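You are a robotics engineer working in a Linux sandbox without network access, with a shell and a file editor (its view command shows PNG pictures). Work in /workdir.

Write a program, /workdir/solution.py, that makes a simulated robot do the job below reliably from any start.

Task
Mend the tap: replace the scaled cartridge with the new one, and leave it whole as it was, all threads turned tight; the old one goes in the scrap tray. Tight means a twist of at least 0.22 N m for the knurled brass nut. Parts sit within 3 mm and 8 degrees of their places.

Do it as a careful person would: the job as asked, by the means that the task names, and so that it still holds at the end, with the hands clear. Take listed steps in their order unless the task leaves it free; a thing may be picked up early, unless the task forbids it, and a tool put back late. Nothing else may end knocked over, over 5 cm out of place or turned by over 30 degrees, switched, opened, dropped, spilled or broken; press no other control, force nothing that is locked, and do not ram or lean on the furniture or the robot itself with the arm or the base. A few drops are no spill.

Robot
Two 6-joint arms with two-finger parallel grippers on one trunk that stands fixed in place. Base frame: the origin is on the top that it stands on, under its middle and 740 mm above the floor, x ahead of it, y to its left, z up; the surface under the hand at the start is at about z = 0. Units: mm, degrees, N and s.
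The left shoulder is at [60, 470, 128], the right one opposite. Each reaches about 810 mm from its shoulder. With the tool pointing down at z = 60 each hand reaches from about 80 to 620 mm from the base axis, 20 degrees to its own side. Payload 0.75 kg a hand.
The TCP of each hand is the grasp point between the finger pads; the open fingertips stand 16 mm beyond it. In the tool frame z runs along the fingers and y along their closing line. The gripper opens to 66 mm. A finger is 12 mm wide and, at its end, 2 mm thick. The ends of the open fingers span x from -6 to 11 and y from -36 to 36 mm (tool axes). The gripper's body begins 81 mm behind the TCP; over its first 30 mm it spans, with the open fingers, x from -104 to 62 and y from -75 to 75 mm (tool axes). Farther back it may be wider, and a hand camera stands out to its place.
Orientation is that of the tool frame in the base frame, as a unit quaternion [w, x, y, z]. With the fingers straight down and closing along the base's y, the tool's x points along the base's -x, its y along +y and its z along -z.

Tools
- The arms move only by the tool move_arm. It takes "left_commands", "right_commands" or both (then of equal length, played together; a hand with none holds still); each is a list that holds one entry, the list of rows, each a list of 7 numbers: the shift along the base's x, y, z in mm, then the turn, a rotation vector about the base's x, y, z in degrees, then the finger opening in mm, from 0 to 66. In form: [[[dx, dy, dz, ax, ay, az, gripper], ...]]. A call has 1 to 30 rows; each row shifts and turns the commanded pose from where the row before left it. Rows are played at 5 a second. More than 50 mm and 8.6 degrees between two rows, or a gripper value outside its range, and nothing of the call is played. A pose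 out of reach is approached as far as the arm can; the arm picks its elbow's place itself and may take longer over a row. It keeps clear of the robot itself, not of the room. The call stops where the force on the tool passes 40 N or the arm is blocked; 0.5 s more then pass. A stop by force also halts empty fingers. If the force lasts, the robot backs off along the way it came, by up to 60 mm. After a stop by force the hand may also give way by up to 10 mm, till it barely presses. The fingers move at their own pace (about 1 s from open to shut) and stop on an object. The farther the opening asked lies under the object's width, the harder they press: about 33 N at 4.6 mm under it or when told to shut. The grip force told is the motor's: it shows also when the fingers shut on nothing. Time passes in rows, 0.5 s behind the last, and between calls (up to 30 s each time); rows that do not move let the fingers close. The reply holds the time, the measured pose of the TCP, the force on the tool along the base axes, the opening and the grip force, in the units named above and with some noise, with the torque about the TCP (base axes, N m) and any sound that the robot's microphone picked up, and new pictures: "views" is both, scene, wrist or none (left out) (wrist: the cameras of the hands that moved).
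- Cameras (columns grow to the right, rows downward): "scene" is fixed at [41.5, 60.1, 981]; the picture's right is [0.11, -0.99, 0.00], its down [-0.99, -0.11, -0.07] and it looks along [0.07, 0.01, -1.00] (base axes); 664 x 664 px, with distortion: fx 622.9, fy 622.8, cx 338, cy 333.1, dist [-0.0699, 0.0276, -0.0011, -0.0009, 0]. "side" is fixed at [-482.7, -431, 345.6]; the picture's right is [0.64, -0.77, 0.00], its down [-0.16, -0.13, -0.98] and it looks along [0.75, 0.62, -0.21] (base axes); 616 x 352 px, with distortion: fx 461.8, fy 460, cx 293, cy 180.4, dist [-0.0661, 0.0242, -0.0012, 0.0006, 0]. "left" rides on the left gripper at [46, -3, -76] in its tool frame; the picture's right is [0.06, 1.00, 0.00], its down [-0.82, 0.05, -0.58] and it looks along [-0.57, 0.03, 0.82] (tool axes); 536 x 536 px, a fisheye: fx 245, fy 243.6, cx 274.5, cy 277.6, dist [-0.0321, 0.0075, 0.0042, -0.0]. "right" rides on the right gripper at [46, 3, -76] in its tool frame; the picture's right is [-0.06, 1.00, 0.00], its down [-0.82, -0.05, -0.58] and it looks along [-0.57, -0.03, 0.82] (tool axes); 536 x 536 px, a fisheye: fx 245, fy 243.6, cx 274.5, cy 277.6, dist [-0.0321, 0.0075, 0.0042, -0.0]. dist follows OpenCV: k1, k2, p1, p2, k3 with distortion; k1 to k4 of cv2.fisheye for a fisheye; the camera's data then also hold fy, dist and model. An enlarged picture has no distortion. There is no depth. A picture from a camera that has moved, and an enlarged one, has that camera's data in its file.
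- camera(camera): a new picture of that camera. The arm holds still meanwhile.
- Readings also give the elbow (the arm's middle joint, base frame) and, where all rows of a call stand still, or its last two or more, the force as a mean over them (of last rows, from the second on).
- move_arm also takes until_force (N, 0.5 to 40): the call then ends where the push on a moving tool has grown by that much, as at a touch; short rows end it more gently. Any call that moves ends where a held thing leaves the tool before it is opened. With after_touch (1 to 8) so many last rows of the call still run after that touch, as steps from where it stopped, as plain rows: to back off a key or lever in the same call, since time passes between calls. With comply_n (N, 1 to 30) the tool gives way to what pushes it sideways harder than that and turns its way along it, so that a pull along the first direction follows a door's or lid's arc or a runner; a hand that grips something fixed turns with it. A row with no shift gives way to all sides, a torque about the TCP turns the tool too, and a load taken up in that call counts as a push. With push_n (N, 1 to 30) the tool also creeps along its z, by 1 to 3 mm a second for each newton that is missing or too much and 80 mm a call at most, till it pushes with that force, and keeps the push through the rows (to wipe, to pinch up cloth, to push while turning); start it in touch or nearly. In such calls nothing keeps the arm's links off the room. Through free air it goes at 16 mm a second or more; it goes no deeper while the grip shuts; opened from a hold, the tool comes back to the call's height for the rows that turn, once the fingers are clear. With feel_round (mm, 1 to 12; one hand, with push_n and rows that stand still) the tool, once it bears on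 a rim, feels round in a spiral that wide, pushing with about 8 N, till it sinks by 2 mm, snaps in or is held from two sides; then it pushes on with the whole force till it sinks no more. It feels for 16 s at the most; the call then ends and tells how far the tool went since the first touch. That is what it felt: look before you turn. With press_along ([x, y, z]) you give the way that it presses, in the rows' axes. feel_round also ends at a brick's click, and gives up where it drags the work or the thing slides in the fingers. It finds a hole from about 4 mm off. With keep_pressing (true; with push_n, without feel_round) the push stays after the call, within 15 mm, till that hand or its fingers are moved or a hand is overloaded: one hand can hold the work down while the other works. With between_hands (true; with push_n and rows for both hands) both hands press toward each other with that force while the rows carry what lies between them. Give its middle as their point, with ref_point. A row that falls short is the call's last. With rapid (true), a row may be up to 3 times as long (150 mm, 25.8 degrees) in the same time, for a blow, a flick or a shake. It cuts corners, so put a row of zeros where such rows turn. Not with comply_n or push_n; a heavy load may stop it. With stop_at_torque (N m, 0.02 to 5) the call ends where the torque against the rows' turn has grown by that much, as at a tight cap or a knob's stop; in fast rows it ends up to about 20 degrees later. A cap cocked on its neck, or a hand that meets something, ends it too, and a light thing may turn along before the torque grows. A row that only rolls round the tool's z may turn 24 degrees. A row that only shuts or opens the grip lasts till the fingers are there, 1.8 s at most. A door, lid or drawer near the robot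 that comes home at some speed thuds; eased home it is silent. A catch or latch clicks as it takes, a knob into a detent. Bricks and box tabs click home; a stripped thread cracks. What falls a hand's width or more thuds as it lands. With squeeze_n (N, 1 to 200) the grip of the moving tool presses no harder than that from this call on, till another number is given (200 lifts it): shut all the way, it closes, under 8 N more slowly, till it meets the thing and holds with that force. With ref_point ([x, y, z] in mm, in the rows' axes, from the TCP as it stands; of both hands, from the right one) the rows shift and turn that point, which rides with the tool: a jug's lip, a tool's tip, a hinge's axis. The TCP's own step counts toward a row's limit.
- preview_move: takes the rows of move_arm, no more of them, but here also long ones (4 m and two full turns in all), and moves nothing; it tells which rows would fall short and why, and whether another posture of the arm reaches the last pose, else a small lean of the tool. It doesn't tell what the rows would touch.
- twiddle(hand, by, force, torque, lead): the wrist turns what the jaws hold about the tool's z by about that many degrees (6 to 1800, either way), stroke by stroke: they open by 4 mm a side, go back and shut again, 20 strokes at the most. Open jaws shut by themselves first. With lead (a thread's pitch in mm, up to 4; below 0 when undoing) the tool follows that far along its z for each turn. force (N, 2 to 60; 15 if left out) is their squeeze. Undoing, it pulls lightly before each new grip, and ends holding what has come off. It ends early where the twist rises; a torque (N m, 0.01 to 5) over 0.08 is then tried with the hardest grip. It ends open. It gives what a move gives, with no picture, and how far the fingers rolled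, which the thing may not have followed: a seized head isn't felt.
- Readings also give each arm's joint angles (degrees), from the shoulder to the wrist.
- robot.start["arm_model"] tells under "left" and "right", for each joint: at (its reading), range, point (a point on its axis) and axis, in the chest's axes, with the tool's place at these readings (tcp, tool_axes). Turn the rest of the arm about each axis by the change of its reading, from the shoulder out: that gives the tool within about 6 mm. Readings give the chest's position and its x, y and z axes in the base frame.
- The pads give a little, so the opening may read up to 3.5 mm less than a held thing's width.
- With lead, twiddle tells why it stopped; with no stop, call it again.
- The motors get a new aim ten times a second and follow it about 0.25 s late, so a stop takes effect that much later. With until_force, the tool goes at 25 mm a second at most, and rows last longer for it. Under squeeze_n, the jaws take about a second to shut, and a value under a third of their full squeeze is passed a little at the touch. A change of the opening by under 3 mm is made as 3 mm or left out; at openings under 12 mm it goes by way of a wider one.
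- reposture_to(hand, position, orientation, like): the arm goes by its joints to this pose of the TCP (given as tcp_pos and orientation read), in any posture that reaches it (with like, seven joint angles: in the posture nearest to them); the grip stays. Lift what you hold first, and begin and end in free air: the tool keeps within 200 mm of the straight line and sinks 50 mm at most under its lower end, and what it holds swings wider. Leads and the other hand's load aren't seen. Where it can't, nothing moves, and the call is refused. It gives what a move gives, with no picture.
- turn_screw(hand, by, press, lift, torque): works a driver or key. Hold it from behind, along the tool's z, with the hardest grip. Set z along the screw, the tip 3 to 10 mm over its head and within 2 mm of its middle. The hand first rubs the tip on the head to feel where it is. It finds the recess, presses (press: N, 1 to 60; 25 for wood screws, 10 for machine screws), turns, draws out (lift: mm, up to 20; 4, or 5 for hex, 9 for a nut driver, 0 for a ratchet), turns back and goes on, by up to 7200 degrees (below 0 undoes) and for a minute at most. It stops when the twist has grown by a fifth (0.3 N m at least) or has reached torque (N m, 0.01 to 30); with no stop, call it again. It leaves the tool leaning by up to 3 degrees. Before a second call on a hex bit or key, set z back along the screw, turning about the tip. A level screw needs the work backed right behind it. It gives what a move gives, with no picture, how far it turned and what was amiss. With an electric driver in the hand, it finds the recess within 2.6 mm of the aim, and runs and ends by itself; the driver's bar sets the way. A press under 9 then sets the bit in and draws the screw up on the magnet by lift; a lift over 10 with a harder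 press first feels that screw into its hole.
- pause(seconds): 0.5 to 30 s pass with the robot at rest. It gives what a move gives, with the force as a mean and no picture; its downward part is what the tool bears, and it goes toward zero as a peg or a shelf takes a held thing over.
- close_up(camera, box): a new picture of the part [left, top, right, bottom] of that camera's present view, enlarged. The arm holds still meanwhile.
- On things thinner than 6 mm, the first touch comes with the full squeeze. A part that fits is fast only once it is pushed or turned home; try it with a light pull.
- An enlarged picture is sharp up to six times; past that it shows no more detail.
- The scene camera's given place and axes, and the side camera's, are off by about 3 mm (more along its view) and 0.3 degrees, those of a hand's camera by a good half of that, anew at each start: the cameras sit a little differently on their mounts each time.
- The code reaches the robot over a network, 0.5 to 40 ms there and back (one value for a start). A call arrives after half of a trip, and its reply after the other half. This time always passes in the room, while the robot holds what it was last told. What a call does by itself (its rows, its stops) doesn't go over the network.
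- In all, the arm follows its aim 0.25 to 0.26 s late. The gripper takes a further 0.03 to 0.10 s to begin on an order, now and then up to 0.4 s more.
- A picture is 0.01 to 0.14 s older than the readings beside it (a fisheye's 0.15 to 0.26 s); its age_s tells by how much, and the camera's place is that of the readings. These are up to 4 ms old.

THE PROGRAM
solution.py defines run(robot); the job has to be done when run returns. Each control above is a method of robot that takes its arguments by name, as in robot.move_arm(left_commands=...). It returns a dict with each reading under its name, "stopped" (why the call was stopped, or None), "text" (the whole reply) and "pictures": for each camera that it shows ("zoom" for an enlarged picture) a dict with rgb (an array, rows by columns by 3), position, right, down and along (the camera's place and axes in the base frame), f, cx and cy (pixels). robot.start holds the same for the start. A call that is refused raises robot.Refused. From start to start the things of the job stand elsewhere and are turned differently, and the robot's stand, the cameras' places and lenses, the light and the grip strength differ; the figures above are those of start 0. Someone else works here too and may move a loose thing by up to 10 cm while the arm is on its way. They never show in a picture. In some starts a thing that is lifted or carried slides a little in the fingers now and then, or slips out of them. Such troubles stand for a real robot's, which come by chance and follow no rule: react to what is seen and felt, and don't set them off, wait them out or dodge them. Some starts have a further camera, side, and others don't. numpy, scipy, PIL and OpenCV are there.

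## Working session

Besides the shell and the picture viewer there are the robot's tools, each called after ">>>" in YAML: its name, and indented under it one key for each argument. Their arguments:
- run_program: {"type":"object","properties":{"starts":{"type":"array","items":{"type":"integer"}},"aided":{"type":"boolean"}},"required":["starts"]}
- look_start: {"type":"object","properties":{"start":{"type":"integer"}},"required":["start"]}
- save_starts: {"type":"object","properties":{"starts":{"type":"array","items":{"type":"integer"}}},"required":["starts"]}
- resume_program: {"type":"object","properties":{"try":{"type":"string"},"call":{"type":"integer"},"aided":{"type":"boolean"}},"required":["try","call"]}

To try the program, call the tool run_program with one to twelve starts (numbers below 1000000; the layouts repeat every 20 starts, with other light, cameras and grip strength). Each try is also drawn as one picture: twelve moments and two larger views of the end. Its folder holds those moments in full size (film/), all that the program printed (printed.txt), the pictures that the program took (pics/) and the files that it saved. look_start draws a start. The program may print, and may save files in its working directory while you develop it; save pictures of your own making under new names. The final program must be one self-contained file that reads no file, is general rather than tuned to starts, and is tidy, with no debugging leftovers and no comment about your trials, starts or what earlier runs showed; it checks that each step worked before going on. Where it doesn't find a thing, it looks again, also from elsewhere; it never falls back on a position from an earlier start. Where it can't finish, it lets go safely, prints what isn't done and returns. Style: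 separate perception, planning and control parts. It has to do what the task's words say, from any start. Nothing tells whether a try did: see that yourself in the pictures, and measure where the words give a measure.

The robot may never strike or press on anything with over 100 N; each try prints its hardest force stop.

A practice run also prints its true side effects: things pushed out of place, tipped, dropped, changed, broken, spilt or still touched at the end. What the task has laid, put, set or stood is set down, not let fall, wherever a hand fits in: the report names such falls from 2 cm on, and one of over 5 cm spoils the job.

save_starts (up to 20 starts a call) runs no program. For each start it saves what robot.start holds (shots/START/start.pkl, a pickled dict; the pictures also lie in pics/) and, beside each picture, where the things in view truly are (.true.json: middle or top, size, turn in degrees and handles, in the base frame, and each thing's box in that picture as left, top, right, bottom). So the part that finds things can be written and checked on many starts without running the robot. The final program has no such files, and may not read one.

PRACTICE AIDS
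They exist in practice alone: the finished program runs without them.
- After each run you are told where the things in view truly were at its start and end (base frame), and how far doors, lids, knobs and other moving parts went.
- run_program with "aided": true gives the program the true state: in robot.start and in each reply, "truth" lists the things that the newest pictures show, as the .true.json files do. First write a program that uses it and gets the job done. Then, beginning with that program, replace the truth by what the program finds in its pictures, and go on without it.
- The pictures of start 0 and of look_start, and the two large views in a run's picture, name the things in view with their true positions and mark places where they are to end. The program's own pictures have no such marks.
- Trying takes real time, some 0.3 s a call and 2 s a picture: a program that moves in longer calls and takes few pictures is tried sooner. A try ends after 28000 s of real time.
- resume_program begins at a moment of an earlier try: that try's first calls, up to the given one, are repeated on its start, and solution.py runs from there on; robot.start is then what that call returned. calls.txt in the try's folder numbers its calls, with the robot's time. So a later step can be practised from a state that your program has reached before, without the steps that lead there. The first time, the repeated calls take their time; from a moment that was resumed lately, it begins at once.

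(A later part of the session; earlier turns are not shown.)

```bash
cd /workdir; cat src/e1_arm.py src/e2_bench.py src/e3_leaning.py
```

```text
# ======================================================================================
# Planning: the arms
# ======================================================================================

def read_tool(reply, side):
    tool = pose(reply[f"{side}_tcp_pos"])
    tool[:3, :3] = Rotation.from_quat(np.roll(reply[f"{side}_orientation"], -1)).as_matrix()
    return tool


class Arm:
    """The kinematics of one arm, and what has been learnt about the errors of its readings."""

    def __init__(self, start, side):
        model = start["arm_model"][side]
        chest = np.array(start["chest position"])
        self.moving = [i for i, (low, high) in enumerate(model["range"]) if high > low]
        self.rest, self.ranges, self.points, axes = (np.array(model[key], float)[self.moving]
                                                     for key in ("at", "range", "point", "axis"))
        self.points += chest
        self.axes = unit(axes)
        self.tool = frame(np.array(model["tcp"]) + chest, model["tool_axes"])
        self.shoulder, elbow, wrist = self.points[[1, 2, 4]]
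        self.span = np.linalg.norm(elbow - self.shoulder) + np.linalg.norm(wrist - elbow)
        self.hand_length = np.linalg.norm(self.tool[:3, 3] - wrist)
        self.offsets = np.zeros(6)  # true joint angles less their readings
        self.given_mount = inverse(read_tool(start, side)) @ View(start["pictures"][side]).pose
        self.mount = self.finger_mount = self.given_mount  # the camera in the tool frame
        self.sightings = []  # joint readings, the tap in the camera's frame, and its weights

    def forward(self, joints, with_jacobian=False):
        chain, axes, points = np.eye(4), [], []
        for axis, point, angle in zip(self.axes, self.points, joints - self.rest):
            axes.append(chain[:3, :3] @ axis)
            points.append(carry(chain, point))
            link = pose(turn=axis * angle)
            link[:3, 3] = point - link[:3, :3] @ point
            chain = chain @ link
        tool = chain @ self.tool
        if not with_jacobian:
            return tool
        return tool, np.c_[np.radians(np.cross(axes, tool[:3, 3] - np.array(points))), axes].T

    def solve(self, target, joints):
        """The joint angles nearest to `joints` that bring the tool to `target`."""
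        joints = np.array(joints, float)
        for _ in range(25):
            tool, jacobian = self.forward(joints, with_jacobian=True)
            change = np.linalg.solve(jacobian.T @ jacobian + 1e-4 * np.eye(6),
                                     jacobian.T @ step_between(tool, target))
            largest = np.abs(change).max()
            joints += change * 15 / max(largest, 15)
            if largest < 1e-3:
                break
        return joints

    def bearing(self, xy):
        away = np.asarray(xy, float)[..., :2] - self.shoulder[:2]
        return np.degrees(np.arctan2(away[..., 1], away[..., 0]))

    def twist(self, xy, yaw):
        """How far the wrist is rolled from the middle of its range at this place and yaw."""
        return wrap(yaw - self.bearing(xy))

    def ceiling(self, xy):
        """The greatest height that the downward tool reaches in comfort over these places."""
        radius = np.linalg.norm(np.asarray(xy, float)[..., :2] - self.shoulder[:2], axis=-1)
        rise = np.sqrt(np.maximum((self.span - 18) ** 2 - radius ** 2, 0))
        height = self.shoulder[2] + rise - self.hand_length
        return np.where((radius > 190) & (rise > 0), np.minimum(height, 340), -np.inf)

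    def reaches(self, poses):
        """Whether the tool can go through these poses, of which the first is a downward one."""
        place, joints = poses[0][:3, 3], self.rest
        yaws = self.bearing(place) + np.linspace(0, self.twist(place, yaw_of(poses[0])), 3)
        for target in [upright(*place, yaw) @ DOWN for yaw in yaws] + poses[1:]:
            joints = self.solve(target, joints)
            leeway = np.min((self.ranges - joints[:, None]) * [-1, 1])
            miss = np.abs(step_between(self.forward(joints), target)).max()
            stretch = np.linalg.norm(carry(target, [0, 0, -self.hand_length]) - self.shoulder)
            if miss > 1 or leeway < 8 or abs(joints[4]) < 15 or stretch > self.span - 8:
                return False
        return True

    def calibrate(self, view, seen, tap, deviations):
        """Add a sighting of the tap, and fit the joints' offsets and the camera's mount to all.

        `tap` is where the tap is thought to be, to within `deviations` of x, y and yaw. The
        place that fits best is returned.
        """
        joints = view.joints
        error = np.linalg.inv(seen.information + 1e-6 * np.eye(6)) + spread(*[0.3] * 3, *[0.1] * 3)
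        weights = np.linalg.inv(np.linalg.cholesky(error))
        self.sightings.append((joints, inverse(seen.pose) @ view.pose, weights))
        scale = np.r_[[2.5] * 6, 0.5, 0.4, 0.5, 0.2, 0.2, 0.2, deviations]

        def unpack(values):
            offsets, mount, (x, y, yaw) = np.split(values * scale, [6, 12])
            return offsets, self.finger_mount @ from_six(mount), tap @ upright(x, y, 0, yaw)

        def misses(values):
            offsets, mount, place = unpack(values)
            return np.concatenate([values] + [
                weight @ six(into_tap @ inverse(self.forward(read + offsets) @ mount) @ place)
                for read, into_tap, weight in self.sightings])

        self.offsets, self.mount, place = unpack(least_squares(misses, np.zeros(15)).x)
        return place


# ======================================================================================
# Planning: the bench
# ======================================================================================

MARGINS = (22, 14, 8, 3)  # room to keep at the sides: the first of these that can be had
HEADROOM = 16
UNFIT = -1000  # the merit of a pose that has no room
NECK_TOP, STEM_TOP, TRAY_FLOOR = 80, 134, 4
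TAP_CEILING, TABLE_CEILING = 190, 150  # a hand works at a place if it can rise so high there


def hull(part, held):
    """Points round a part, in the frame of the tool that holds it at the pose `held`."""
    points = [circle(8) * block.radius + [0, y, z] for block in part.blocks
              for y in np.arange(block.near, block.far + 1, 18) for z in (0, block.top)]
    return carry(held, np.vstack([*points, np.zeros(3)]))


def firmly_held(part, held):
    """Whether a part lies near enough to the middle of the fingers, and in line with them."""
    x, _, z = carry(held, [0, 0, part.grip])
    return abs(x) < 7 and abs(z) < 8 and tilt_of(DOWN @ held) < 10


class Bench:
    """Where the things are, and where there is room between them."""

    def __init__(self):
        self.places = {TRUNK: TRUNK_PLACE}
        self.fitted = set()  # the parts that are on the tap
        self.lost = {}  # parts that are not known to stand ready, and where they were last
        self.scene = None

    def seat(self, part, rise=0.0):
        return self.places[TAP] @ upright(z=part.seat + rise)

    def fit(self, part):
        self.fitted.add(part)
        self.places[part] = self.seat(part)

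    def take(self, part):
        self.fitted.discard(part)
        self.places.pop(part, None)

    def lose(self, part, last):
        self.take(part)
        self.lost[part] = last.copy()

    def move_tap(self, place):
        change = place @ inverse(self.places[TAP])
        for thing in self.fitted | {TAP}:
            self.places[thing] = change @ self.places[thing]

    def on_tap(self, but=None):
        """The shapes of the parts on the tap, with their poses."""
        return [(part.shape, self.places[part]) for part in self.fitted - {but}]

    def hiders(self, part):
        """What may hide a part that is on the tap or over it."""
        return [(BOARD, self.places[TAP]), *self.on_tap(but=part)]

    def at_tap(self, place, within=25):
        return distance(place, self.places[TAP]) < within

    def in_tray(self, place):
        x, y, _ = carry(inverse(self.places[TRAY]), place[:3, 3])
        return abs(x) < 68 and abs(y) < 48

    def hover(self, part, yaw):
        """The pose from which a hand looks down on a part."""
        place = self.places[part]
        top = max(place[2, 3] + part.height, STEM_TOP if part in self.fitted else 0)
        return upright(*place[:2, 3], top + 34, yaw) @ DOWN

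    def heights(self, xy, margin, ignore=()):
        """How high things stand within `margin` of these points."""
        heights = np.zeros(xy.shape[:-1])
        for thing, place in self.places.items():
            if thing not in ignore:
                x, y = np.moveaxis((xy - place[:2, 3]) @ levelled(place)[:2, :2], -1, 0)
                for block in thing.blocks:
                    top = place[2, 3] + block.top
                    heights = np.maximum(heights, top * (block.distance(x, y) < margin))
        return heights

    def floor(self, xy, yaw, points, margin, ignore=()):
        """The lowest height of the TCP at which these points of the tool are over everything."""
        heading = np.exp(1j * np.radians(yaw))[..., None] * (-points[:, 0] + 1j * points[:, 1])
        plan = np.asarray(xy)[..., None, :2] + np.stack([heading.real, heading.imag], axis=-1)
        return (self.heights(plan, margin, ignore) + points[:, 2]).max(axis=-1)

    def room(self, xy, z, yaws, ignore, points=gripper_underside(OPEN)):
        """For each yaw, the widest of the margins that these points of a tool have here."""
        yaws = np.asarray(yaws, float)
        return np.max([margin * (self.floor(xy, yaws, points, margin, ignore) <= z)
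                       for margin in MARGINS], axis=0)

    def clearance(self, tool, points):
        """The widest of the margins that these points of a tool have in any pose of it."""
        points = carry(tool, points)
        return next((margin for margin in MARGINS
                     if np.all(points[:, 2] > self.heights(points[:, :2], margin) + 3)), 0)

    def by_leaflet(self, xy):
        """Whether these points are so near the leaflet that its drawings may pass for parts."""
        return self.heights(xy, 35, ignore=set(self.places) - {LEAFLET}) > 0

    def admits(self, part, placed):
        """Whether a part can lie so: on the tap over its seat, or else clear of other things."""
        middle, body = carry(placed, part.middle), carry(placed, part.body)
        if self.at_tap(placed, within=45) and middle[2] > 60:
            return middle[2] > part.seat + part.middle[2] - 3
        buried = np.mean(self.heights(body[:, :2], -3) > body[:, 2] + 4)
        return buried < 0.15 and not self.by_leaflet(middle[:2])

    def merit(self, arm, xy, z, yaws, ignore, twist=0.0):
        """How good each yaw is for work at this place: room first, then a wrist near `twist`."""
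        twists, room = arm.twist(xy, np.asarray(yaws, float)), self.room(xy, z, yaws, ignore)
        merit = np.where(room, 10 * room, UNFIT) - 0.3 * np.abs(twists - twist)
        return np.where(np.abs(twists) < 155, merit, -np.inf)

    def best_yaw(self, arm, xy, z, ignore=(), twist=0.0, load=None):
        """The best yaw for work at this place; `load` are points under a part in the fingers."""
        yaws = np.arange(-180, 180, 10.0)
        merit = self.merit(arm, xy, z, yaws, ignore, twist)
        if load is not None:
            merit += 10 * self.room(xy, load[:, 2].max(), yaws, ignore, load)
        return yaws[merit.argmax()]

    def merit_at_tap(self, arm, part, yaws, twist=0.0):
        return self.merit(arm, self.places[TAP][:2, 3], part.seat + part.grip, yaws,
                          {TAP, part} | self.fitted, twist)

    def grip_yaw(self, arm, part, for_tap):
        """The best yaw for taking a part, and for bringing it to the tap if that is to follow.

        None means that the part has to be moved first.
        """
        place = self.places[part]
        turns = np.array(part.grip_yaws or range(-180, 180, 10), float)
        yaws = yaw_of(place) + turns
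        if part in self.fitted:
            return yaws[self.merit_at_tap(arm, part, yaws).argmax()]
        merit = self.merit(arm, place[:2, 3], part.grip, yaws, {part})
        if for_tap and part.grip_yaws:
            merit += self.merit_at_tap(arm, part, yaw_of(self.places[TAP]) + turns)
        return yaws[merit.argmax()] if merit.max() > UNFIT / 2 else None

    def lookouts(self, arm):
        """Poses from which a hand's camera surveys its side of the bench."""
        side = np.sign(arm.shoulder[1])
        for x, y, yaw in ((170, 170, -60), (270, 90, -90), (110, 130, -120), (230, 260, 20)):
            xy = (x, side * y)
            yield upright(*xy, min(arm.ceiling(xy), 270), side * yaw) @ DOWN

    def tap_lookouts(self, arm):
        """Poses from which a hand's camera sees the tap: from before it, then from over it."""
        tap = self.places[TAP][:2, 3]
        toward = unit(arm.shoulder[:2] - tap)
        views = [(130, 250, 0), (190, 190, 0)]
        if arm.ceiling(tap) >= TAP_CEILING:
            views += [(10, 196, 70), (10, 196, -70)]
        for away, z, twist in views:
            xy = tap + min(away, np.linalg.norm(arm.shoulder[:2] - tap) - 230) * toward
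            z = min(z, arm.ceiling(xy))
            yield upright(*xy, z, self.best_yaw(arm, xy, z, self.fitted, twist=twist)) @ DOWN

    def peepholes(self, arm, point):
        """Two poses, well apart, from which a hand's camera sees what lies at this point."""
        options, yaws = [], np.arange(-180, 180, 30.0)
        for xy in level_grid(point, 120, 40, 0).reshape(-1, 3)[:, :2]:
            z = min(arm.ceiling(xy), max(point[2] + 110, 160))
            if z > point[2] + 80:
                for yaw, merit in zip(yaws, self.merit(arm, xy, z - HEADROOM, yaws, ())):
                    tool = upright(*xy, z, yaw) @ DOWN
                    x, y, _ = carry(inverse(tool), point)
                    if -45 < x < 110 and abs(y) < 130 and merit > 0:
                        options.append((merit - np.hypot(x, y), tool))
        tools = [tool for _, tool in sorted(options, key=SCORE, reverse=True)]
        return tools[:1] + [tool for tool in tools
                            if distance(tool @ arm.mount, tools[0] @ arm.mount) > 70][:1]

    def stroke(self, arm):
        """The yaws, in rising order, between which the wrist is to turn the nut."""
        middle = arm.bearing(self.places[TAP][:2, 3])
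        options = [(middle + shift - half, middle + shift + half)
                   for half in (90, 60, 40) for shift in range(-60, 61, 15)]
        return max(options, key=lambda ends: 0.6 * (ends[1] - ends[0])
                   + self.merit_at_tap(arm, NUT, np.linspace(*ends, 13)).min())

    def free_spots(self, arms, part, near):
        """Places near `near`, the best first, where the part can stand and these arms take it.

        The middle of the bench, which both arms reach, is kept for handing things over.
        """
        spots = level_grid((200, 0), 420, 20, 0).reshape(-1, 3)[:, :2]
        for arm in arms:
            spots = spots[(spots[:, 0] > 30) & (arm.ceiling(spots) > TABLE_CEILING + 5)
                          & (np.linalg.norm(spots - arm.shoulder[:2], axis=1) > 250)]
        gap = np.max([gap * (self.heights(spots, gap + part.radius, {part}) == 0)
                      for gap in range(0, 65, 5)], axis=0)
        spots, gap = spots[gap >= 15], gap[gap >= 15]
        if not len(spots):
            raise GiveUp(f"there is no free place for the {part.name}")
        around = spots[:, None] + np.vstack([circle(12) * 20, circle(12) * 45])[:, :2]
        bare = self.scene.sample(self.scene.share("table"), np.insert(around, 2, 0, axis=-1))
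        cost = np.linalg.norm(spots - near[:2], axis=1) - 4 * gap - 150 * bare.mean(axis=1)
        if len(arms) == 1:
            cost += 400 * (spots[:, 1] * np.sign(arms[0].shoulder[1]) < 90)
        best = np.argsort(cost)[:120]
        room = self.room(spots[best, None], part.grip, range(0, 360, 45), {part})
        return spots[best[np.argsort(cost[best] - 6 * room.mean(axis=1) - 20 * room.max(axis=1))]]

    def swing(self, arm, tool, points):
        """The way into a leaning pose: from a downward one round to over it, then straight down."""
        z = max(tool[2, 3], 196 if self.at_tap(tool, within=60) else 125)
        xy, yaw = tool[:2, 3] - 120 * tool[:2, 2], yaw_of(tool)
        clear = self.floor(xy, np.array(yaw), points, MARGINS[1]) + HEADROOM
        start = upright(*xy, max(np.clip(arm.ceiling(xy), 110, z), clear), yaw) @ DOWN
        step = step_between(start, upright(z=z - tool[2, 3]) @ tool)
        return [stepped(start, share * step) for share in np.linspace(0, 1, 4)] + [tool]

    def route(self, arm, start, goal, points, least=0.0):
        """Poses, a row apart, that take the downward tool from start to goal over everything.

        `points` are those of the tool and its load; the way across is at least `least` high.
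        """
        ends = np.array([start[:2, 3], goal[:2, 3]])
        first, last = (arm.bearing(end[:2, 3]) + arm.twist(end[:2, 3], yaw_of(end))
                       for end in (start, goal))
        vias = level_grid(ends.mean(axis=0), 240, 40, 0).reshape(-1, 3)[:, :2]
        vias = vias[np.isfinite(arm.ceiling(vias))]
        vias = vias[np.argsort(np.linalg.norm(vias[:, None] - ends, axis=2).sum(axis=1))][:70]
        corners, lower = [(*ends.mean(axis=0), (first + last) / 2)], min(start[2, 3], goal[2, 3])
        corners += [(*via, yaw) for via in vias for yaw in (first, last)]
        # As a last resort the trunk is left to the robot, which keeps clear of it by itself.
        for margin, ignore in [*product(MARGINS, [()]), (MARGINS[-1], [TRUNK])]:
            for corner in corners:
                plan = in_rows([(*ends[0], first), corner, (*ends[1], last)], (12, 12, 6))
                floor = self.floor(plan[:, :2], plan[:, 2], points, margin, ignore) + HEADROOM
                ceiling = arm.ceiling(plan[:, :2]) + 12
                ceiling[:4] = np.maximum(ceiling[:4], start[2, 3])
                if ceiling.min() > 0 and np.all(floor <= np.maximum(ceiling, lower)):
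                    z = arch(np.maximum(floor, least), start[2, 3], goal[2, 3])
                    z = np.minimum(z, np.maximum(ceiling, floor))
                    way = np.vstack([(*ends[0], first, start[2, 3]), np.c_[plan, z],
                                     (*ends[1], last, goal[2, 3])])
                    return [upright(x, y, z, yaw) @ DOWN
                            for x, y, yaw, z in in_rows(way, (26, 26, 7.5, 22))[1:]]
        raise NoWay("there is no way to that place")


def in_rows(corners, limits):
    """Evenly spaced points along a line with corners, no step longer than the limits."""
    corners = np.array(corners, float)
    run = np.r_[0, np.cumsum(np.linalg.norm(np.diff(corners, axis=0) / limits, axis=1) + 1e-9)]
    marks = np.linspace(0, run[-1], int(run[-1]) + 2)
    return np.stack([np.interp(marks, run, column) for column in corners.T], axis=1)


def arch(floor, first, last):
    """The lowest heights over `floor`, from `first` to `last`, that rise once and sink once."""
    padded = np.r_[floor[0], floor, floor[-1]]
    floor = np.max([padded[:-2], floor, padded[2:], np.full_like(floor, min(first, last))], axis=0)
    return np.minimum(np.maximum.accumulate(floor), np.maximum.accumulate(floor[::-1])[::-1])


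# ======================================================================================
# Planning: grips with a leaning hand, for parts that have fallen over or stand awkwardly
# ======================================================================================

MOST_LEAN = 52


def wide_opening(part):
    return min(max(part.holds.values()) + 22, OPEN)


def fits_between(part, held, width):
    """Whether fingers that close to this width meet nothing else of the part on their way."""
    x, y, z = carry(held, part.body).T
    return not np.any((np.abs(x - 2) < 10) & (z < 17) & (np.abs(y) > width / 2 + 2) | (z < -70))


def rests(part, held):
    """Poses of the tool in which its load rests on the origin, with their costs, the best first.

    Let go, the load falls onto its foot if it is tilted by less than `tipping`, and else onto its
    side, from where it has to be taken once more.
    """
    tipping = np.degrees(np.arctan2(part.radius - abs(part.middle[1]), part.middle[2]))
    gripper, options = gripper_underside(wide_opening(part)), []
    for lean in np.linspace(-MOST_LEAN, MOST_LEAN, 17):
        tool = pose(turn=(0, lean, 0)) @ DOWN
        load, own = carry(tool @ held, part.body)[:, 2], carry(tool, gripper)[:, 2]
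        x, y, z = carry(tool @ held, part.middle)
        floor, tilt = min(load.min(), own.min()), tilt_of(tool @ held)
        awkward = (max(load.min() + 3 - own.min(), 0)
                   + max(z - floor - np.hypot(part.radius, part.middle[2]), 0))
        cost = np.interp(tilt, (0, 0.3 * tipping, 0.75 * tipping, tipping, 86, 180),
                         (0, 6, 40, 110, 110, 500))
        cost += (lean / 15) ** 2 + 0.3 * np.ptp(load) + 6 * awkward
        options.append((cost, pose((-x, -y, -floor)) @ tool))
    return sorted(options, key=SCORE)


def ways_in(bench, arm, options, points):
    """The ways into those of these poses that are clear and in reach, the cheapest first."""
    for _, tool in sorted(options, key=SCORE):
        way = bench.swing(arm, tool, points)
        if (way[0][2, 3] < arm.ceiling(way[0][:2, 3]) + 12 and arm.reaches(way)
                and all(bench.clearance(each, points) for each in way[:-1])):
            yield way


def grasps(bench, arm, part, placed):
    """Ways to take a part that lies at this pose, such that it can be stood up afterwards."""
    gripper, options = gripper_underside(wide_opening(part)), []
    for yaw, slant in product(range(0, 360, 15), range(-180, 180, 10)):
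        turn = upright(yaw=yaw) @ pose(turn=(0, slant, 0)) @ DOWN
        lean, slope = lean_of(placed @ turn), abs((placed @ turn)[2, 1])
        if lean > MOST_LEAN or slope > 0.3:
            continue
        for (z, width), short in product(part.holds.items(), (4, 9, 15)):
            held = upright(z=short) @ inverse(turn) @ upright(z=-z)
            tool = placed @ inverse(held)
            room = fits_between(part, held, width) and bench.clearance(tool, gripper)
            if room:
                cost = (lean / 14) ** 2 + 100 * slope + (short / 3) ** 2 + abs(z - part.middle[2]) / 2
                options.append((cost + rests(part, held)[0][0] - room, tool))
    return ways_in(bench, arm, options, gripper)


def landings(bench, arm, part, held, near):
    """Ways to set down a load that lies aslant in the fingers, at a free place.

    A place is better if the hand can lean there the opposite way too, for a further grip.
    """
    gripper, options = gripper_underside(wide_opening(part)), []
    spots = bench.free_spots([arm], part, near)[::4]
    for cost, rest in rests(part, held)[:5]:
        for (rank, xy), yaw in product(enumerate(spots), range(0, 360, 20)):
            room, opposite = (bench.clearance(upright(*xy, 4, yaw + turn) @ rest, gripper)
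                              for turn in (0, 180))
            if room:
                options.append((cost + 0.5 * rank - room - opposite, upright(*xy, 0, yaw) @ rest))
    return ways_in(bench, arm, options, np.vstack([gripper, hull(part, held)]))
```

```bash
cd /workdir; cat src/f1_hand.py src/f2_crew.py src/g1_scout.py
```

```text
# ======================================================================================
# Control
# ======================================================================================

# How far each joint hangs beyond its command, and how far it trails it either way by friction.
SAG = np.array([0, 0.8, 0.55, 0, 0.1, 0])
DEAD_BAND = np.array([0.24, 0.58, 0.37, 0.08, 0.04, 0.24])
TOO_CLOSE = "the arm would meet the robot's body"


def pushing(force):
    """The options of a move during which the hand pushes straight down."""
    return {"push_n": force, "press_along": [0, 0, -1]}


class Hand:
    """Moves one hand and takes its pictures. Poses are true ones, as far as they are known."""

    def __init__(self, robot, side):
        self.robot, self.side = robot, side
        self.arm = Arm(robot.start, side)
        self.lens = View(robot.start["pictures"][side])
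        self.table_colour = None
        self.slack = np.zeros(6)  # by how much the command leads each joint
        self.width = OPEN  # the opening that is asked for
        self.load, self.held = None, None  # the part in the fingers and its pose in the tool frame
        self.snapped = False  # whether a part has been heard to snap home
        self.note(robot.start)

    def note(self, reply):
        tool = read_tool(reply, self.side)
        angles = np.array(reply[f"{self.side}_joint angles"])[self.arm.moving]
        self.joints = self.arm.solve(tool, angles)
        self.pose = self.arm.forward(self.joints + self.arm.offsets)
        self.opening = reply[f"{self.side}_opening"]
        self.torque = reply[f"{self.side}_wrist_torque"] @ tool[:3, 2]
        self.reply = reply
        self.snapped |= "snap" in str(reply.get("heard"))

    def command(self, joints):
        """The commanded pose at which the arm has these joint angles."""
        return self.arm.forward(joints + self.slack - SAG)

    @property
    def roll_axis(self):
        return self.command(self.joints)[:3, 2]

    @property
    def load_pose(self):
        return self.pose @ self.held

    @property
    def underside(self):
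        points = gripper_underside(self.opening)
        return np.vstack([points, hull(self.load, self.held)]) if self.load else points

    # Pictures

    def look(self, point=None, half=125):
        """A picture from this hand: the whole view, or the part of it round a point enlarged."""
        if point is None:
            picture = self.robot.camera(camera=self.side)["pictures"][self.side]
        else:
            middle = self.lens.pixels(carry(inverse(self.pose @ self.arm.mount), point))
            corner = np.clip(middle - half, 0, self.lens.size - 2 * half - 1).astype(int)
            frame_box = [*corner.tolist(), *(corner + 2 * half).tolist()]
            picture = self.robot.close_up(camera=self.side, box=frame_box)["pictures"]["zoom"]
        view = View(picture)
        view.joints = self.arm.solve(view.pose @ inverse(self.arm.given_mount), self.joints)
        view.table_colour = self.table_colour
        self.joints = view.joints
        self.place(view)
        for edges, within in finger_wedges(self.opening):
            edges, within = (carry(inverse(self.arm.mount), points) for points in (edges, within))
            normals = np.cross(edges[:, 0], edges[:, 1])
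            view.blind.append(normals * np.sign(normals @ within)[:, None])
        return view

    def measure_mount(self):
        """Find where the camera sits on the hand from where it sees the open fingers."""
        view = self.look(self.pose[:3, 3])
        view.pose, view.blind = self.arm.given_mount, []
        seen = match(view, FINGERS, np.eye(4), spread(2, 2, 3, 0.15, 0.15, 0.15))
        if seen.support > 0.7:
            self.arm.mount = self.arm.finger_mount = inverse(seen.pose) @ view.pose

    def place(self, view):
        """Give the hand and its latest view the poses that the present calibration tells."""
        self.pose = self.arm.forward(view.joints + self.arm.offsets)
        view.pose = self.pose @ self.arm.mount

    # Moves by position

    def send(self, steps, **options):
        """Have one call play these steps of shift and turn; tell why it was stopped, if it was."""
        before = self.joints
        rows = [[*map(float, step), self.width] for step in steps]
        reply = self.robot.move_arm(**{f"{self.side}_commands": [rows]}, **options)
        self.note(reply)
        moved = self.joints - before
        self.slack = np.where(np.abs(moved) > 0.2, np.sign(moved) * DEAD_BAND, self.slack)
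        return reply["stopped"] or (TOO_CLOSE if TOO_CLOSE in reply["text"] else None)

    def play(self, steps, **options):
        """Play any number of steps, of any length."""
        rows = []
        for step in steps:
            pieces = int(max(np.linalg.norm(step[:3]) / 48, np.linalg.norm(step[3:]) / 8.4)) + 1
            rows += [step / pieces] * pieces
        for first in range(0, len(rows), 30):
            stop = self.send(rows[first:first + 30], **options)
            if stop:
                raise Mishap(f"the {self.side} arm stopped: {stop}")

    def can_follow(self, poses):
        """Ask the robot whether it can take the tool through these poses."""
        joints = [self.joints]
        for target in poses:
            joints.append(self.arm.solve(target, joints[-1] + self.arm.offsets) - self.arm.offsets)
        commands = [self.command(each) for each in joints]
        rows = [[*map(float, step), self.width] for step in map(step_between, commands, commands[1:])]
        reply = self.robot.preview_move(**{f"{self.side}_commands": [rows]})
        return "every row is in reach" in reply["text"]

    def follow(self, poses):
        """Go through these poses, leading each joint by the play that it has to take up."""
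        arm, joints = self.arm, self.joints
        commands = [self.command(joints)]
        for target in poses:
            ahead = arm.solve(target, joints + arm.offsets) - arm.offsets
            self.slack = np.clip(self.slack + 4 * (ahead - joints), -DEAD_BAND, DEAD_BAND)
            commands.append(self.command(ahead))
            joints = ahead
        lead = joints + self.slack
        self.play([*map(step_between, commands, commands[1:]), STILL, STILL])
        self.slack = np.clip(lead - self.joints, -DEAD_BAND, DEAD_BAND)

    def glide(self, target, pace=15.0):
        """Go straight to a pose near by, at most `pace` mm to a row."""
        start = self.pose
        step = step_between(start, target)
        rows = int(max(np.linalg.norm(step[:3]) / pace, np.linalg.norm(step[3:]) / 7)) + 1
        self.follow([stepped(start, step * (row + 1) / rows) for row in range(rows)])

    def rise(self, height, pace=15.0):
        self.glide(upright(z=height) @ self.pose, pace)

    def settle(self, target, within=1.0, lever=0.0, within_height=2.0, sink=np.inf):
        """Correct the pose until the point `lever` beyond the TCP is this near to its aim.

        With `sink` the hand comes down by so much at a time. That leaves the joints bearing
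        downward, so that the hand does not swerve when it goes on by feel.
        """
        tip = upright(z=lever)
        for attempt in range(12):
            miss = step_between(self.pose @ tip, target @ tip)
            ease = 1 + 0.05 * attempt
            turned = np.linalg.norm(miss[3:]) > 0.7 * ease
            if (not turned and np.linalg.norm(miss[:2]) < within * ease
                    and abs(miss[2]) < within_height * ease):
                return
            miss[3:] *= turned
            miss[2] = max(miss[2], -sink)
            self.glide(stepped(self.pose @ tip, 0.92 * miss) @ inverse(tip))
        if np.abs(step_between(self.pose, target)).max() > 5:
            raise Mishap(f"the {self.side} hand does not get to its aim")

    def set_fingers(self, width):
        self.width = float(min(width, OPEN))
        self.play([STILL] * 2)

    # Moves by feel

    def press(self, force, rows=5):
        """Creep down, by 2 mm a second for each newton short of this force."""
        self.play([STILL] * rows, **pushing(force))

    def touch_down(self):
        """Lower the hand gently until it comes no farther."""
        for count in range(12):
            height = self.pose[2, 3]
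            self.press(3, rows=8)
            if count and height - self.pose[2, 3] < 3:
                return
        raise Mishap("nothing is felt under the hand")

    def stir(self, drift, swing, radius=3.5):
        """Push lightly while going round in a spiral, and swinging about the fingers' axis.

        The middle of the spiral moves by `drift`.
        """
        row = np.arange(30)
        reach = np.minimum(radius * row / 20, radius) * (row < 29)
        path = np.zeros((30, 6))
        path[:, 0], path[:, 1] = reach * np.cos(row * np.pi / 4), reach * np.sin(row * np.pi / 4)
        path[:, :2] += np.outer(np.minimum(row / 6, 1), drift)
        path[:, 3:] = np.outer(swing * row / 29 * np.sin(row * 2 * np.pi / 14.5), self.roll_axis)
        self.play(np.diff(path, axis=0), **pushing(2))

    def roll(self, angle, pace=22.0, **options):
        """Turn clockwise, as seen from the wrist, about the fingers' axis; tell how far it went."""
        before = self.joints[5]
        rows = int(abs(angle) / pace) + 1
        self.send([np.r_[0, 0, 0, self.roll_axis * angle / rows]] * rows, **options)
        return abs(self.joints[5] - before)


class Crew:
    """The two hands, of which only one is out over the bench at a time."""

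    def __init__(self, robot, bench):
        self.bench = bench
        self.hands = [Hand(robot, side) for side in ("left", "right")]
        self.busy = None

    @staticmethod
    def home(hand):
        return upright(*hand.arm.shoulder[:2] + [210, 0], 320) @ DOWN

    def use(self, hand):
        """Make room for this hand by sending the other one home."""
        if self.busy not in (None, hand):
            self.travel(self.busy, self.home(self.busy), least=200)
        self.busy = hand

    def travel(self, hand, goal, least=0.0):
        self.use(hand)
        if lean_of(hand.pose) > 12:
            start, *_, over, _ = self.bench.swing(hand.arm, hand.pose, hand.underside)
            hand.glide(over, pace=10)
            hand.glide(start)
        hand.follow(self.bench.route(hand.arm, hand.pose, goal, hand.underside, least))

    def swing_in(self, hand, ways):
        """Bring a hand over the end of the first way that the robot can go; give that end."""
        for way in islice(ways, 0, 24, 2):
            with suppress(NoWay):
                self.travel(hand, way[0], least=125)
                if hand.can_follow(way[1:]):
                    hand.glide(way[-2])
                    return way[-1]
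        return None

    def nearest(self, place):
        """The hand that has the most height to spare at a place; the left one if both have."""
        return max(self.hands, key=lambda hand: hand.arm.ceiling(place[:2, 3])
                   + 20 * (hand.side == "left"))

    def able(self, *places):
        """The hands that can work at all these places, the one that is out already first."""
        def reaches(hand, place):
            need = TAP_CEILING if self.bench.at_tap(place) else TABLE_CEILING
            ceiling = hand.arm.ceiling(place[:2, 3])
            return ceiling >= need or (hand is self.nearest(place) and ceiling >= need - 70)

        hands = [hand for hand in self.hands if all(reaches(hand, place) for place in places)]
        return sorted(hands, key=lambda hand: hand is not self.busy)


# ======================================================================================
# The job: looking for things
# ======================================================================================

FOUND, AGREED = 0.45, 0.53  # the least score of a search and the least support of a match


class Scout:
    """Takes the cameras to the things and keeps the bench's record of them up to date."""

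    def __init__(self, robot, bench, crew):
        self.robot, self.bench, self.crew = robot, bench, crew
        self.tap_deviations = (7, 7, 5)  # how well the tap's x, y and yaw are known

    # Rough places, by colour

    def look_at_scene(self):
        view = View(self.robot.camera(camera="scene")["pictures"]["scene"])
        first = self.bench.scene
        view.table_colour = first.table_colour if first else table_colour(view)
        return view

    def spot(self, view, thing, centre=(180, 0), reach=420):
        """Search a view for a thing that stands on the table: its place, or None."""
        bench = self.bench
        beneath = {thing, TRAY if thing is OLD_CARTRIDGE else None} | bench.fitted
        score, place = search(view, thing, np.array(centre), reach,
                              allowed=lambda xy: bench.heights(xy, 5, beneath) == 0)
        return place if score > FOUND else None

    def visit(self, hand, goals):
        """Take a hand to each of these poses that it can get to, and pause there."""
        for goal in goals:
            with suppress(NoWay):
                self.crew.travel(hand, goal, least=goal[2, 3])
                yield

    def look_round(self):
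        """Views of the bench through the hands' cameras, from one place after another."""
        for hand in sorted(self.crew.hands, key=lambda hand: hand is not self.crew.busy):
            for _ in self.visit(hand, self.bench.lookouts(hand.arm)):
                yield hand.look()

    def hunt(self, thing):
        """Look for a thing all over the bench: from above, then through the hands' cameras."""
        self.crew.use(None)
        for view in chain([self.look_at_scene()], self.look_round(), self.look_round()):
            place = self.spot(view, thing)
            if place is not None:
                self.bench.places[thing] = place
                return
        raise GiveUp(f"the {thing.name} is nowhere to be seen")

    def refresh(self):
        """See from above whether the tray or the new cartridge has been moved."""
        view, places = self.look_at_scene(), self.bench.places
        for thing in (TRAY, NEW_CARTRIDGE):
            if thing in places and thing not in self.bench.fitted:
                place = self.spot(view, thing, places[thing][:2, 3], 130)
                if place is not None and distance(place, places[thing]) > 25:
                    places[thing] = place

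    def survey(self):
        bench, crew = self.bench, self.crew
        for hand in crew.hands:
            hand.glide(crew.home(hand), pace=30)
            hand.table_colour = table_colour(hand.look())
        bench.scene = self.look_at_scene()
        for thing in (LEAFLET, TAP, TRAY, NEW_CARTRIDGE):
            region = ((480, 150), 330) if thing is LEAFLET else ()
            place = self.spot(bench.scene, thing, *region)
            if place is not None:
                bench.places[thing] = place
        if TAP not in bench.places:
            self.tap_deviations = (25, 25, 10)
        for thing in (TAP, TRAY, NEW_CARTRIDGE):
            if thing not in bench.places:
                self.hunt(thing)
        for part in (*COVERS, OLD_CARTRIDGE):
            bench.fit(part)
        self.calibrate(crew.nearest(bench.places[TAP]))

    # The errors of the arms

    def calibrate(self, hand):
        """Learn the errors of an arm's readings by looking at the tap from several places."""
        bench, arm = self.bench, hand.arm
        expected = bench.places[TAP]
        hand.width = OPEN
        for _ in self.visit(hand, bench.tap_lookouts(arm)):
            if arm.mount is arm.given_mount:
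                hand.measure_mount()
            guess = bench.places[TAP]
            if not arm.sightings:
                score, guess = search(hand.look(), TAP, guess[:2, 3], 80)
                if score < FOUND:
                    continue
            view = hand.look(guess[:3, 3] + [0, 0, 50])
            if not arm.sightings:
                guess = match(view, BOARD, guess, spread(3, 3, 10, 3, 3, 4), bench.on_tap()).pose
            self.sight_tap(hand, view, guess, spread(3, 3, 3, 0.7, 0.7, 1), expected)
        if not arm.sightings:
            raise Mishap("the tap cannot be made out")
        self.tap_deviations = (0.01, 0.01, 0.01)

    def make_ready(self, hand):
        if not hand.arm.sightings:
            self.calibrate(hand)

    def sight_tap(self, hand, view, guess, covariance, expected):
        bench = self.bench
        hiders = bench.on_tap() + ([(hand.load.shape, hand.load_pose)] if hand.load else [])
        seen = match(view, tap_shape(bench.fitted), guess, covariance, hiders)
        if seen.support > AGREED:
            bench.move_tap(hand.arm.calibrate(view, seen, expected, self.tap_deviations))
            hand.place(view)

    # Exact poses, by edges

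    def see_on_tap(self, hand, part):
        """Measure where a part sits on the tap, with the hand over it; tell whether it is there."""
        bench = self.bench
        view = hand.look(carry(bench.seat(part), [0, 0, part.height / 2]))
        seen = match(view, part.shape, bench.places.get(part, bench.seat(part)),
                     spread(1.5, 1.5, 2, 0.3, 0.3, 2), bench.hiders(part))
        if seen.support < AGREED:
            guesses = [bench.seat(part, rise) for rise in np.arange(0, part.entry + 4, 5)]
            seen = best_match(view, part.shape, guesses, spread(2, 2, 3, 3, 3, 5), bench.hiders(part))
        if seen.support > AGREED:
            bench.fitted.add(part)
            bench.places[part] = levelled(seen.pose)
        return seen.support > AGREED

    def see_on_table(self, hand, part):
        """Measure where a part stands, with the hand over its last known place."""
        known = self.bench.places[part]
        view = hand.look(carry(known, [0, 0, part.height / 2]))
        guess = search(view, part, known[:2, 3], 25, floor=known[2, 3])[1]
        if part is not LEVER:
            guess = upright(*guess[:3, 3], yaw_of(known))
        turns = (0, 30, -30) if part in CARTRIDGES else (0,)
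        seen = best_match(view, part.shape, [guess @ upright(yaw=turn) for turn in turns],
                          spread(2, 2, 3, 0.5, 0.5, 7))
        if seen.support < AGREED - 0.05:
            self.bench.lose(part, known)
            raise Mishap(f"the {part.name} does not stand where it was")
        self.bench.places[part] = levelled(seen.pose)
        return view

    def read_lug(self, hand):
        """Find how the new cartridge is turned, looking from several sides if need be."""
        bench, part = self.bench, NEW_CARTRIDGE
        for twist in (0, 110, -110, 50, -50):
            xy = bench.places[part][:2, 3]
            yaw = bench.best_yaw(hand.arm, xy, part.height + 34, {part}, twist=twist)
            self.crew.travel(hand, bench.hover(part, yaw), least=120)
            place = find_lug(self.see_on_table(hand, part), bench.places[part])
            if place is not None:
                bench.places[part] = place
                return
        raise Mishap("the lug of the new cartridge does not show")

    def see_load(self, hand):
        """Measure how the part lies in the fingers; the view, or None if it is not made out."""
        part, hiders = hand.load, self.bench.hiders(hand.load)
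        view = hand.look(carry(hand.load_pose, [0, 0, part.height / 2]))
        # The part may shift along the pads and swing about the line between them.
        into_part = np.transpose([six(inverse(hand.held) @ from_six(step / 100) @ hand.held) * 100
                                  for step in np.eye(6)])
        covariance = into_part @ spread(2.5, 1, 3, 1, 4, 2) @ into_part.T
        seen = match(view, part.shape, hand.load_pose, covariance, hiders)
        if seen.support < AGREED + 0.12:
            guesses = [hand.pose @ pose((x, 0, z), (0, swing, 0)) @ hand.held
                       for z in (0, 7, 14) for x in (0, -7, 7) for swing in (0, -15, 15)]
            seen = best_match(view, part.shape, guesses, covariance, hiders)
        if seen.support < AGREED - 0.03:
            return None
        hand.held = inverse(hand.pose) @ seen.pose
        return view

    # Parts that have slipped, fallen over or been moved

    def leads(self, part):
        """Points where a lost part may lie, the likeliest first."""
        bench = self.bench
        last, crown = bench.lost[part], np.r_[bench.places[TAP][:2, 3], 100]

        def blots(view, before=None):
            return clues(view, part, last[:2, 3], before, allowed=lambda xy: (
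                (bench.heights(xy, 6, {TRAY}) == 0) & ~bench.by_leaflet(xy)))

        self.crew.use(None)
        from_above = blots(self.look_at_scene(), bench.scene)
        yield from from_above[:1]
        if bench.at_tap(last, within=130) and last[2, 3] > 60:
            yield crown
        yield from [np.r_[last[:2, 3], 20], *from_above[1:2], crown, *from_above[2:4]]
        for view in self.look_round():
            place = self.spot(view, part)
            yield from blots(view)[:1] if place is None else [np.r_[place[:2, 3], 20]]

    def examine(self, part, point):
        """Look at a point from two sides: how much a pose there is like the part, and that pose."""
        bench, hand = self.bench, self.crew.nearest(pose(point))
        self.make_ready(hand)
        views = [hand.look(point) for _ in self.visit(hand, bench.peepholes(hand.arm, point))]
        if len(views) < 2:
            return 0.0, None
        score, placed = Likeness(views, part, point, bench.hiders(part)).find(on_tap=point[2] > 60)
        return score * bench.admits(part, placed), placed

    def locate(self, part):
        """The pose of a lost part.

        Less proof is asked where the part was last, and the more leads have been followed.
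        """
        best, followed = (0.0, None), []
        for point in self.leads(part):
            if all(np.linalg.norm(point - other) > 30 for other in followed):
                best = max(best, self.examine(part, point), key=SCORE)
                expected = point[2] < 60 and np.linalg.norm(point - self.bench.lost[part][:3, 3]) < 60
                if best[0] > max(0.1 - 0.02 * len(followed) - 0.05 * expected, 0.055):
                    return best[1]
                followed.append(point)
        raise GiveUp(f"the {part.name} is nowhere to be seen")

    def find_lost(self, part):
        """Look for a lost part. Note where it stands; if it does not stand, give its pose."""
        bench, crew = self.bench, self.crew
        tap = bench.places[TAP]
        if bench.at_tap(bench.lost[part], within=50):
            hand = crew.nearest(tap)
            yaw = bench.best_yaw(hand.arm, tap[:2, 3], 190, bench.fitted)
            crew.travel(hand, upright(*tap[:2, 3], 190, yaw) @ DOWN, least=190)
            if self.see_on_tap(hand, part):
                return None
        placed = self.locate(part)
        middle = placed @ pose(part.middle)
        place = upright(*placed[:2, 3], TRAY_FLOOR * bench.in_tray(middle), yaw_of(placed))
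        if part is OLD_CARTRIDGE and bench.in_tray(middle):
            bench.places[part] = upright(*middle[:2, 3], TRAY_FLOOR)
            return None
        if tilt_of(placed) < 20 and placed[2, 3] < 12:
            hand, bench.places[part] = crew.nearest(place), place
            yaw = bench.best_yaw(hand.arm, place[:2, 3], part.height + 34, {part})
            with suppress(Mishap):
                crew.travel(hand, bench.hover(part, yaw), least=120)
                self.see_on_table(hand, part)
                return None
        bench.lose(part, middle)
        return placed

    def see_lying(self, hand, part, placed):
        """Correct the position of a part that lies anyhow, as seen from where the hand is now."""
        middle = carry(placed, part.middle)
        seen = match(hand.look(middle), part.contour, placed, spread(3, 3, 3, 2, 2, 2),
                     self.bench.hiders(part))
        return pose((carry(seen.pose, part.middle) - middle) * (seen.support > FOUND))
```

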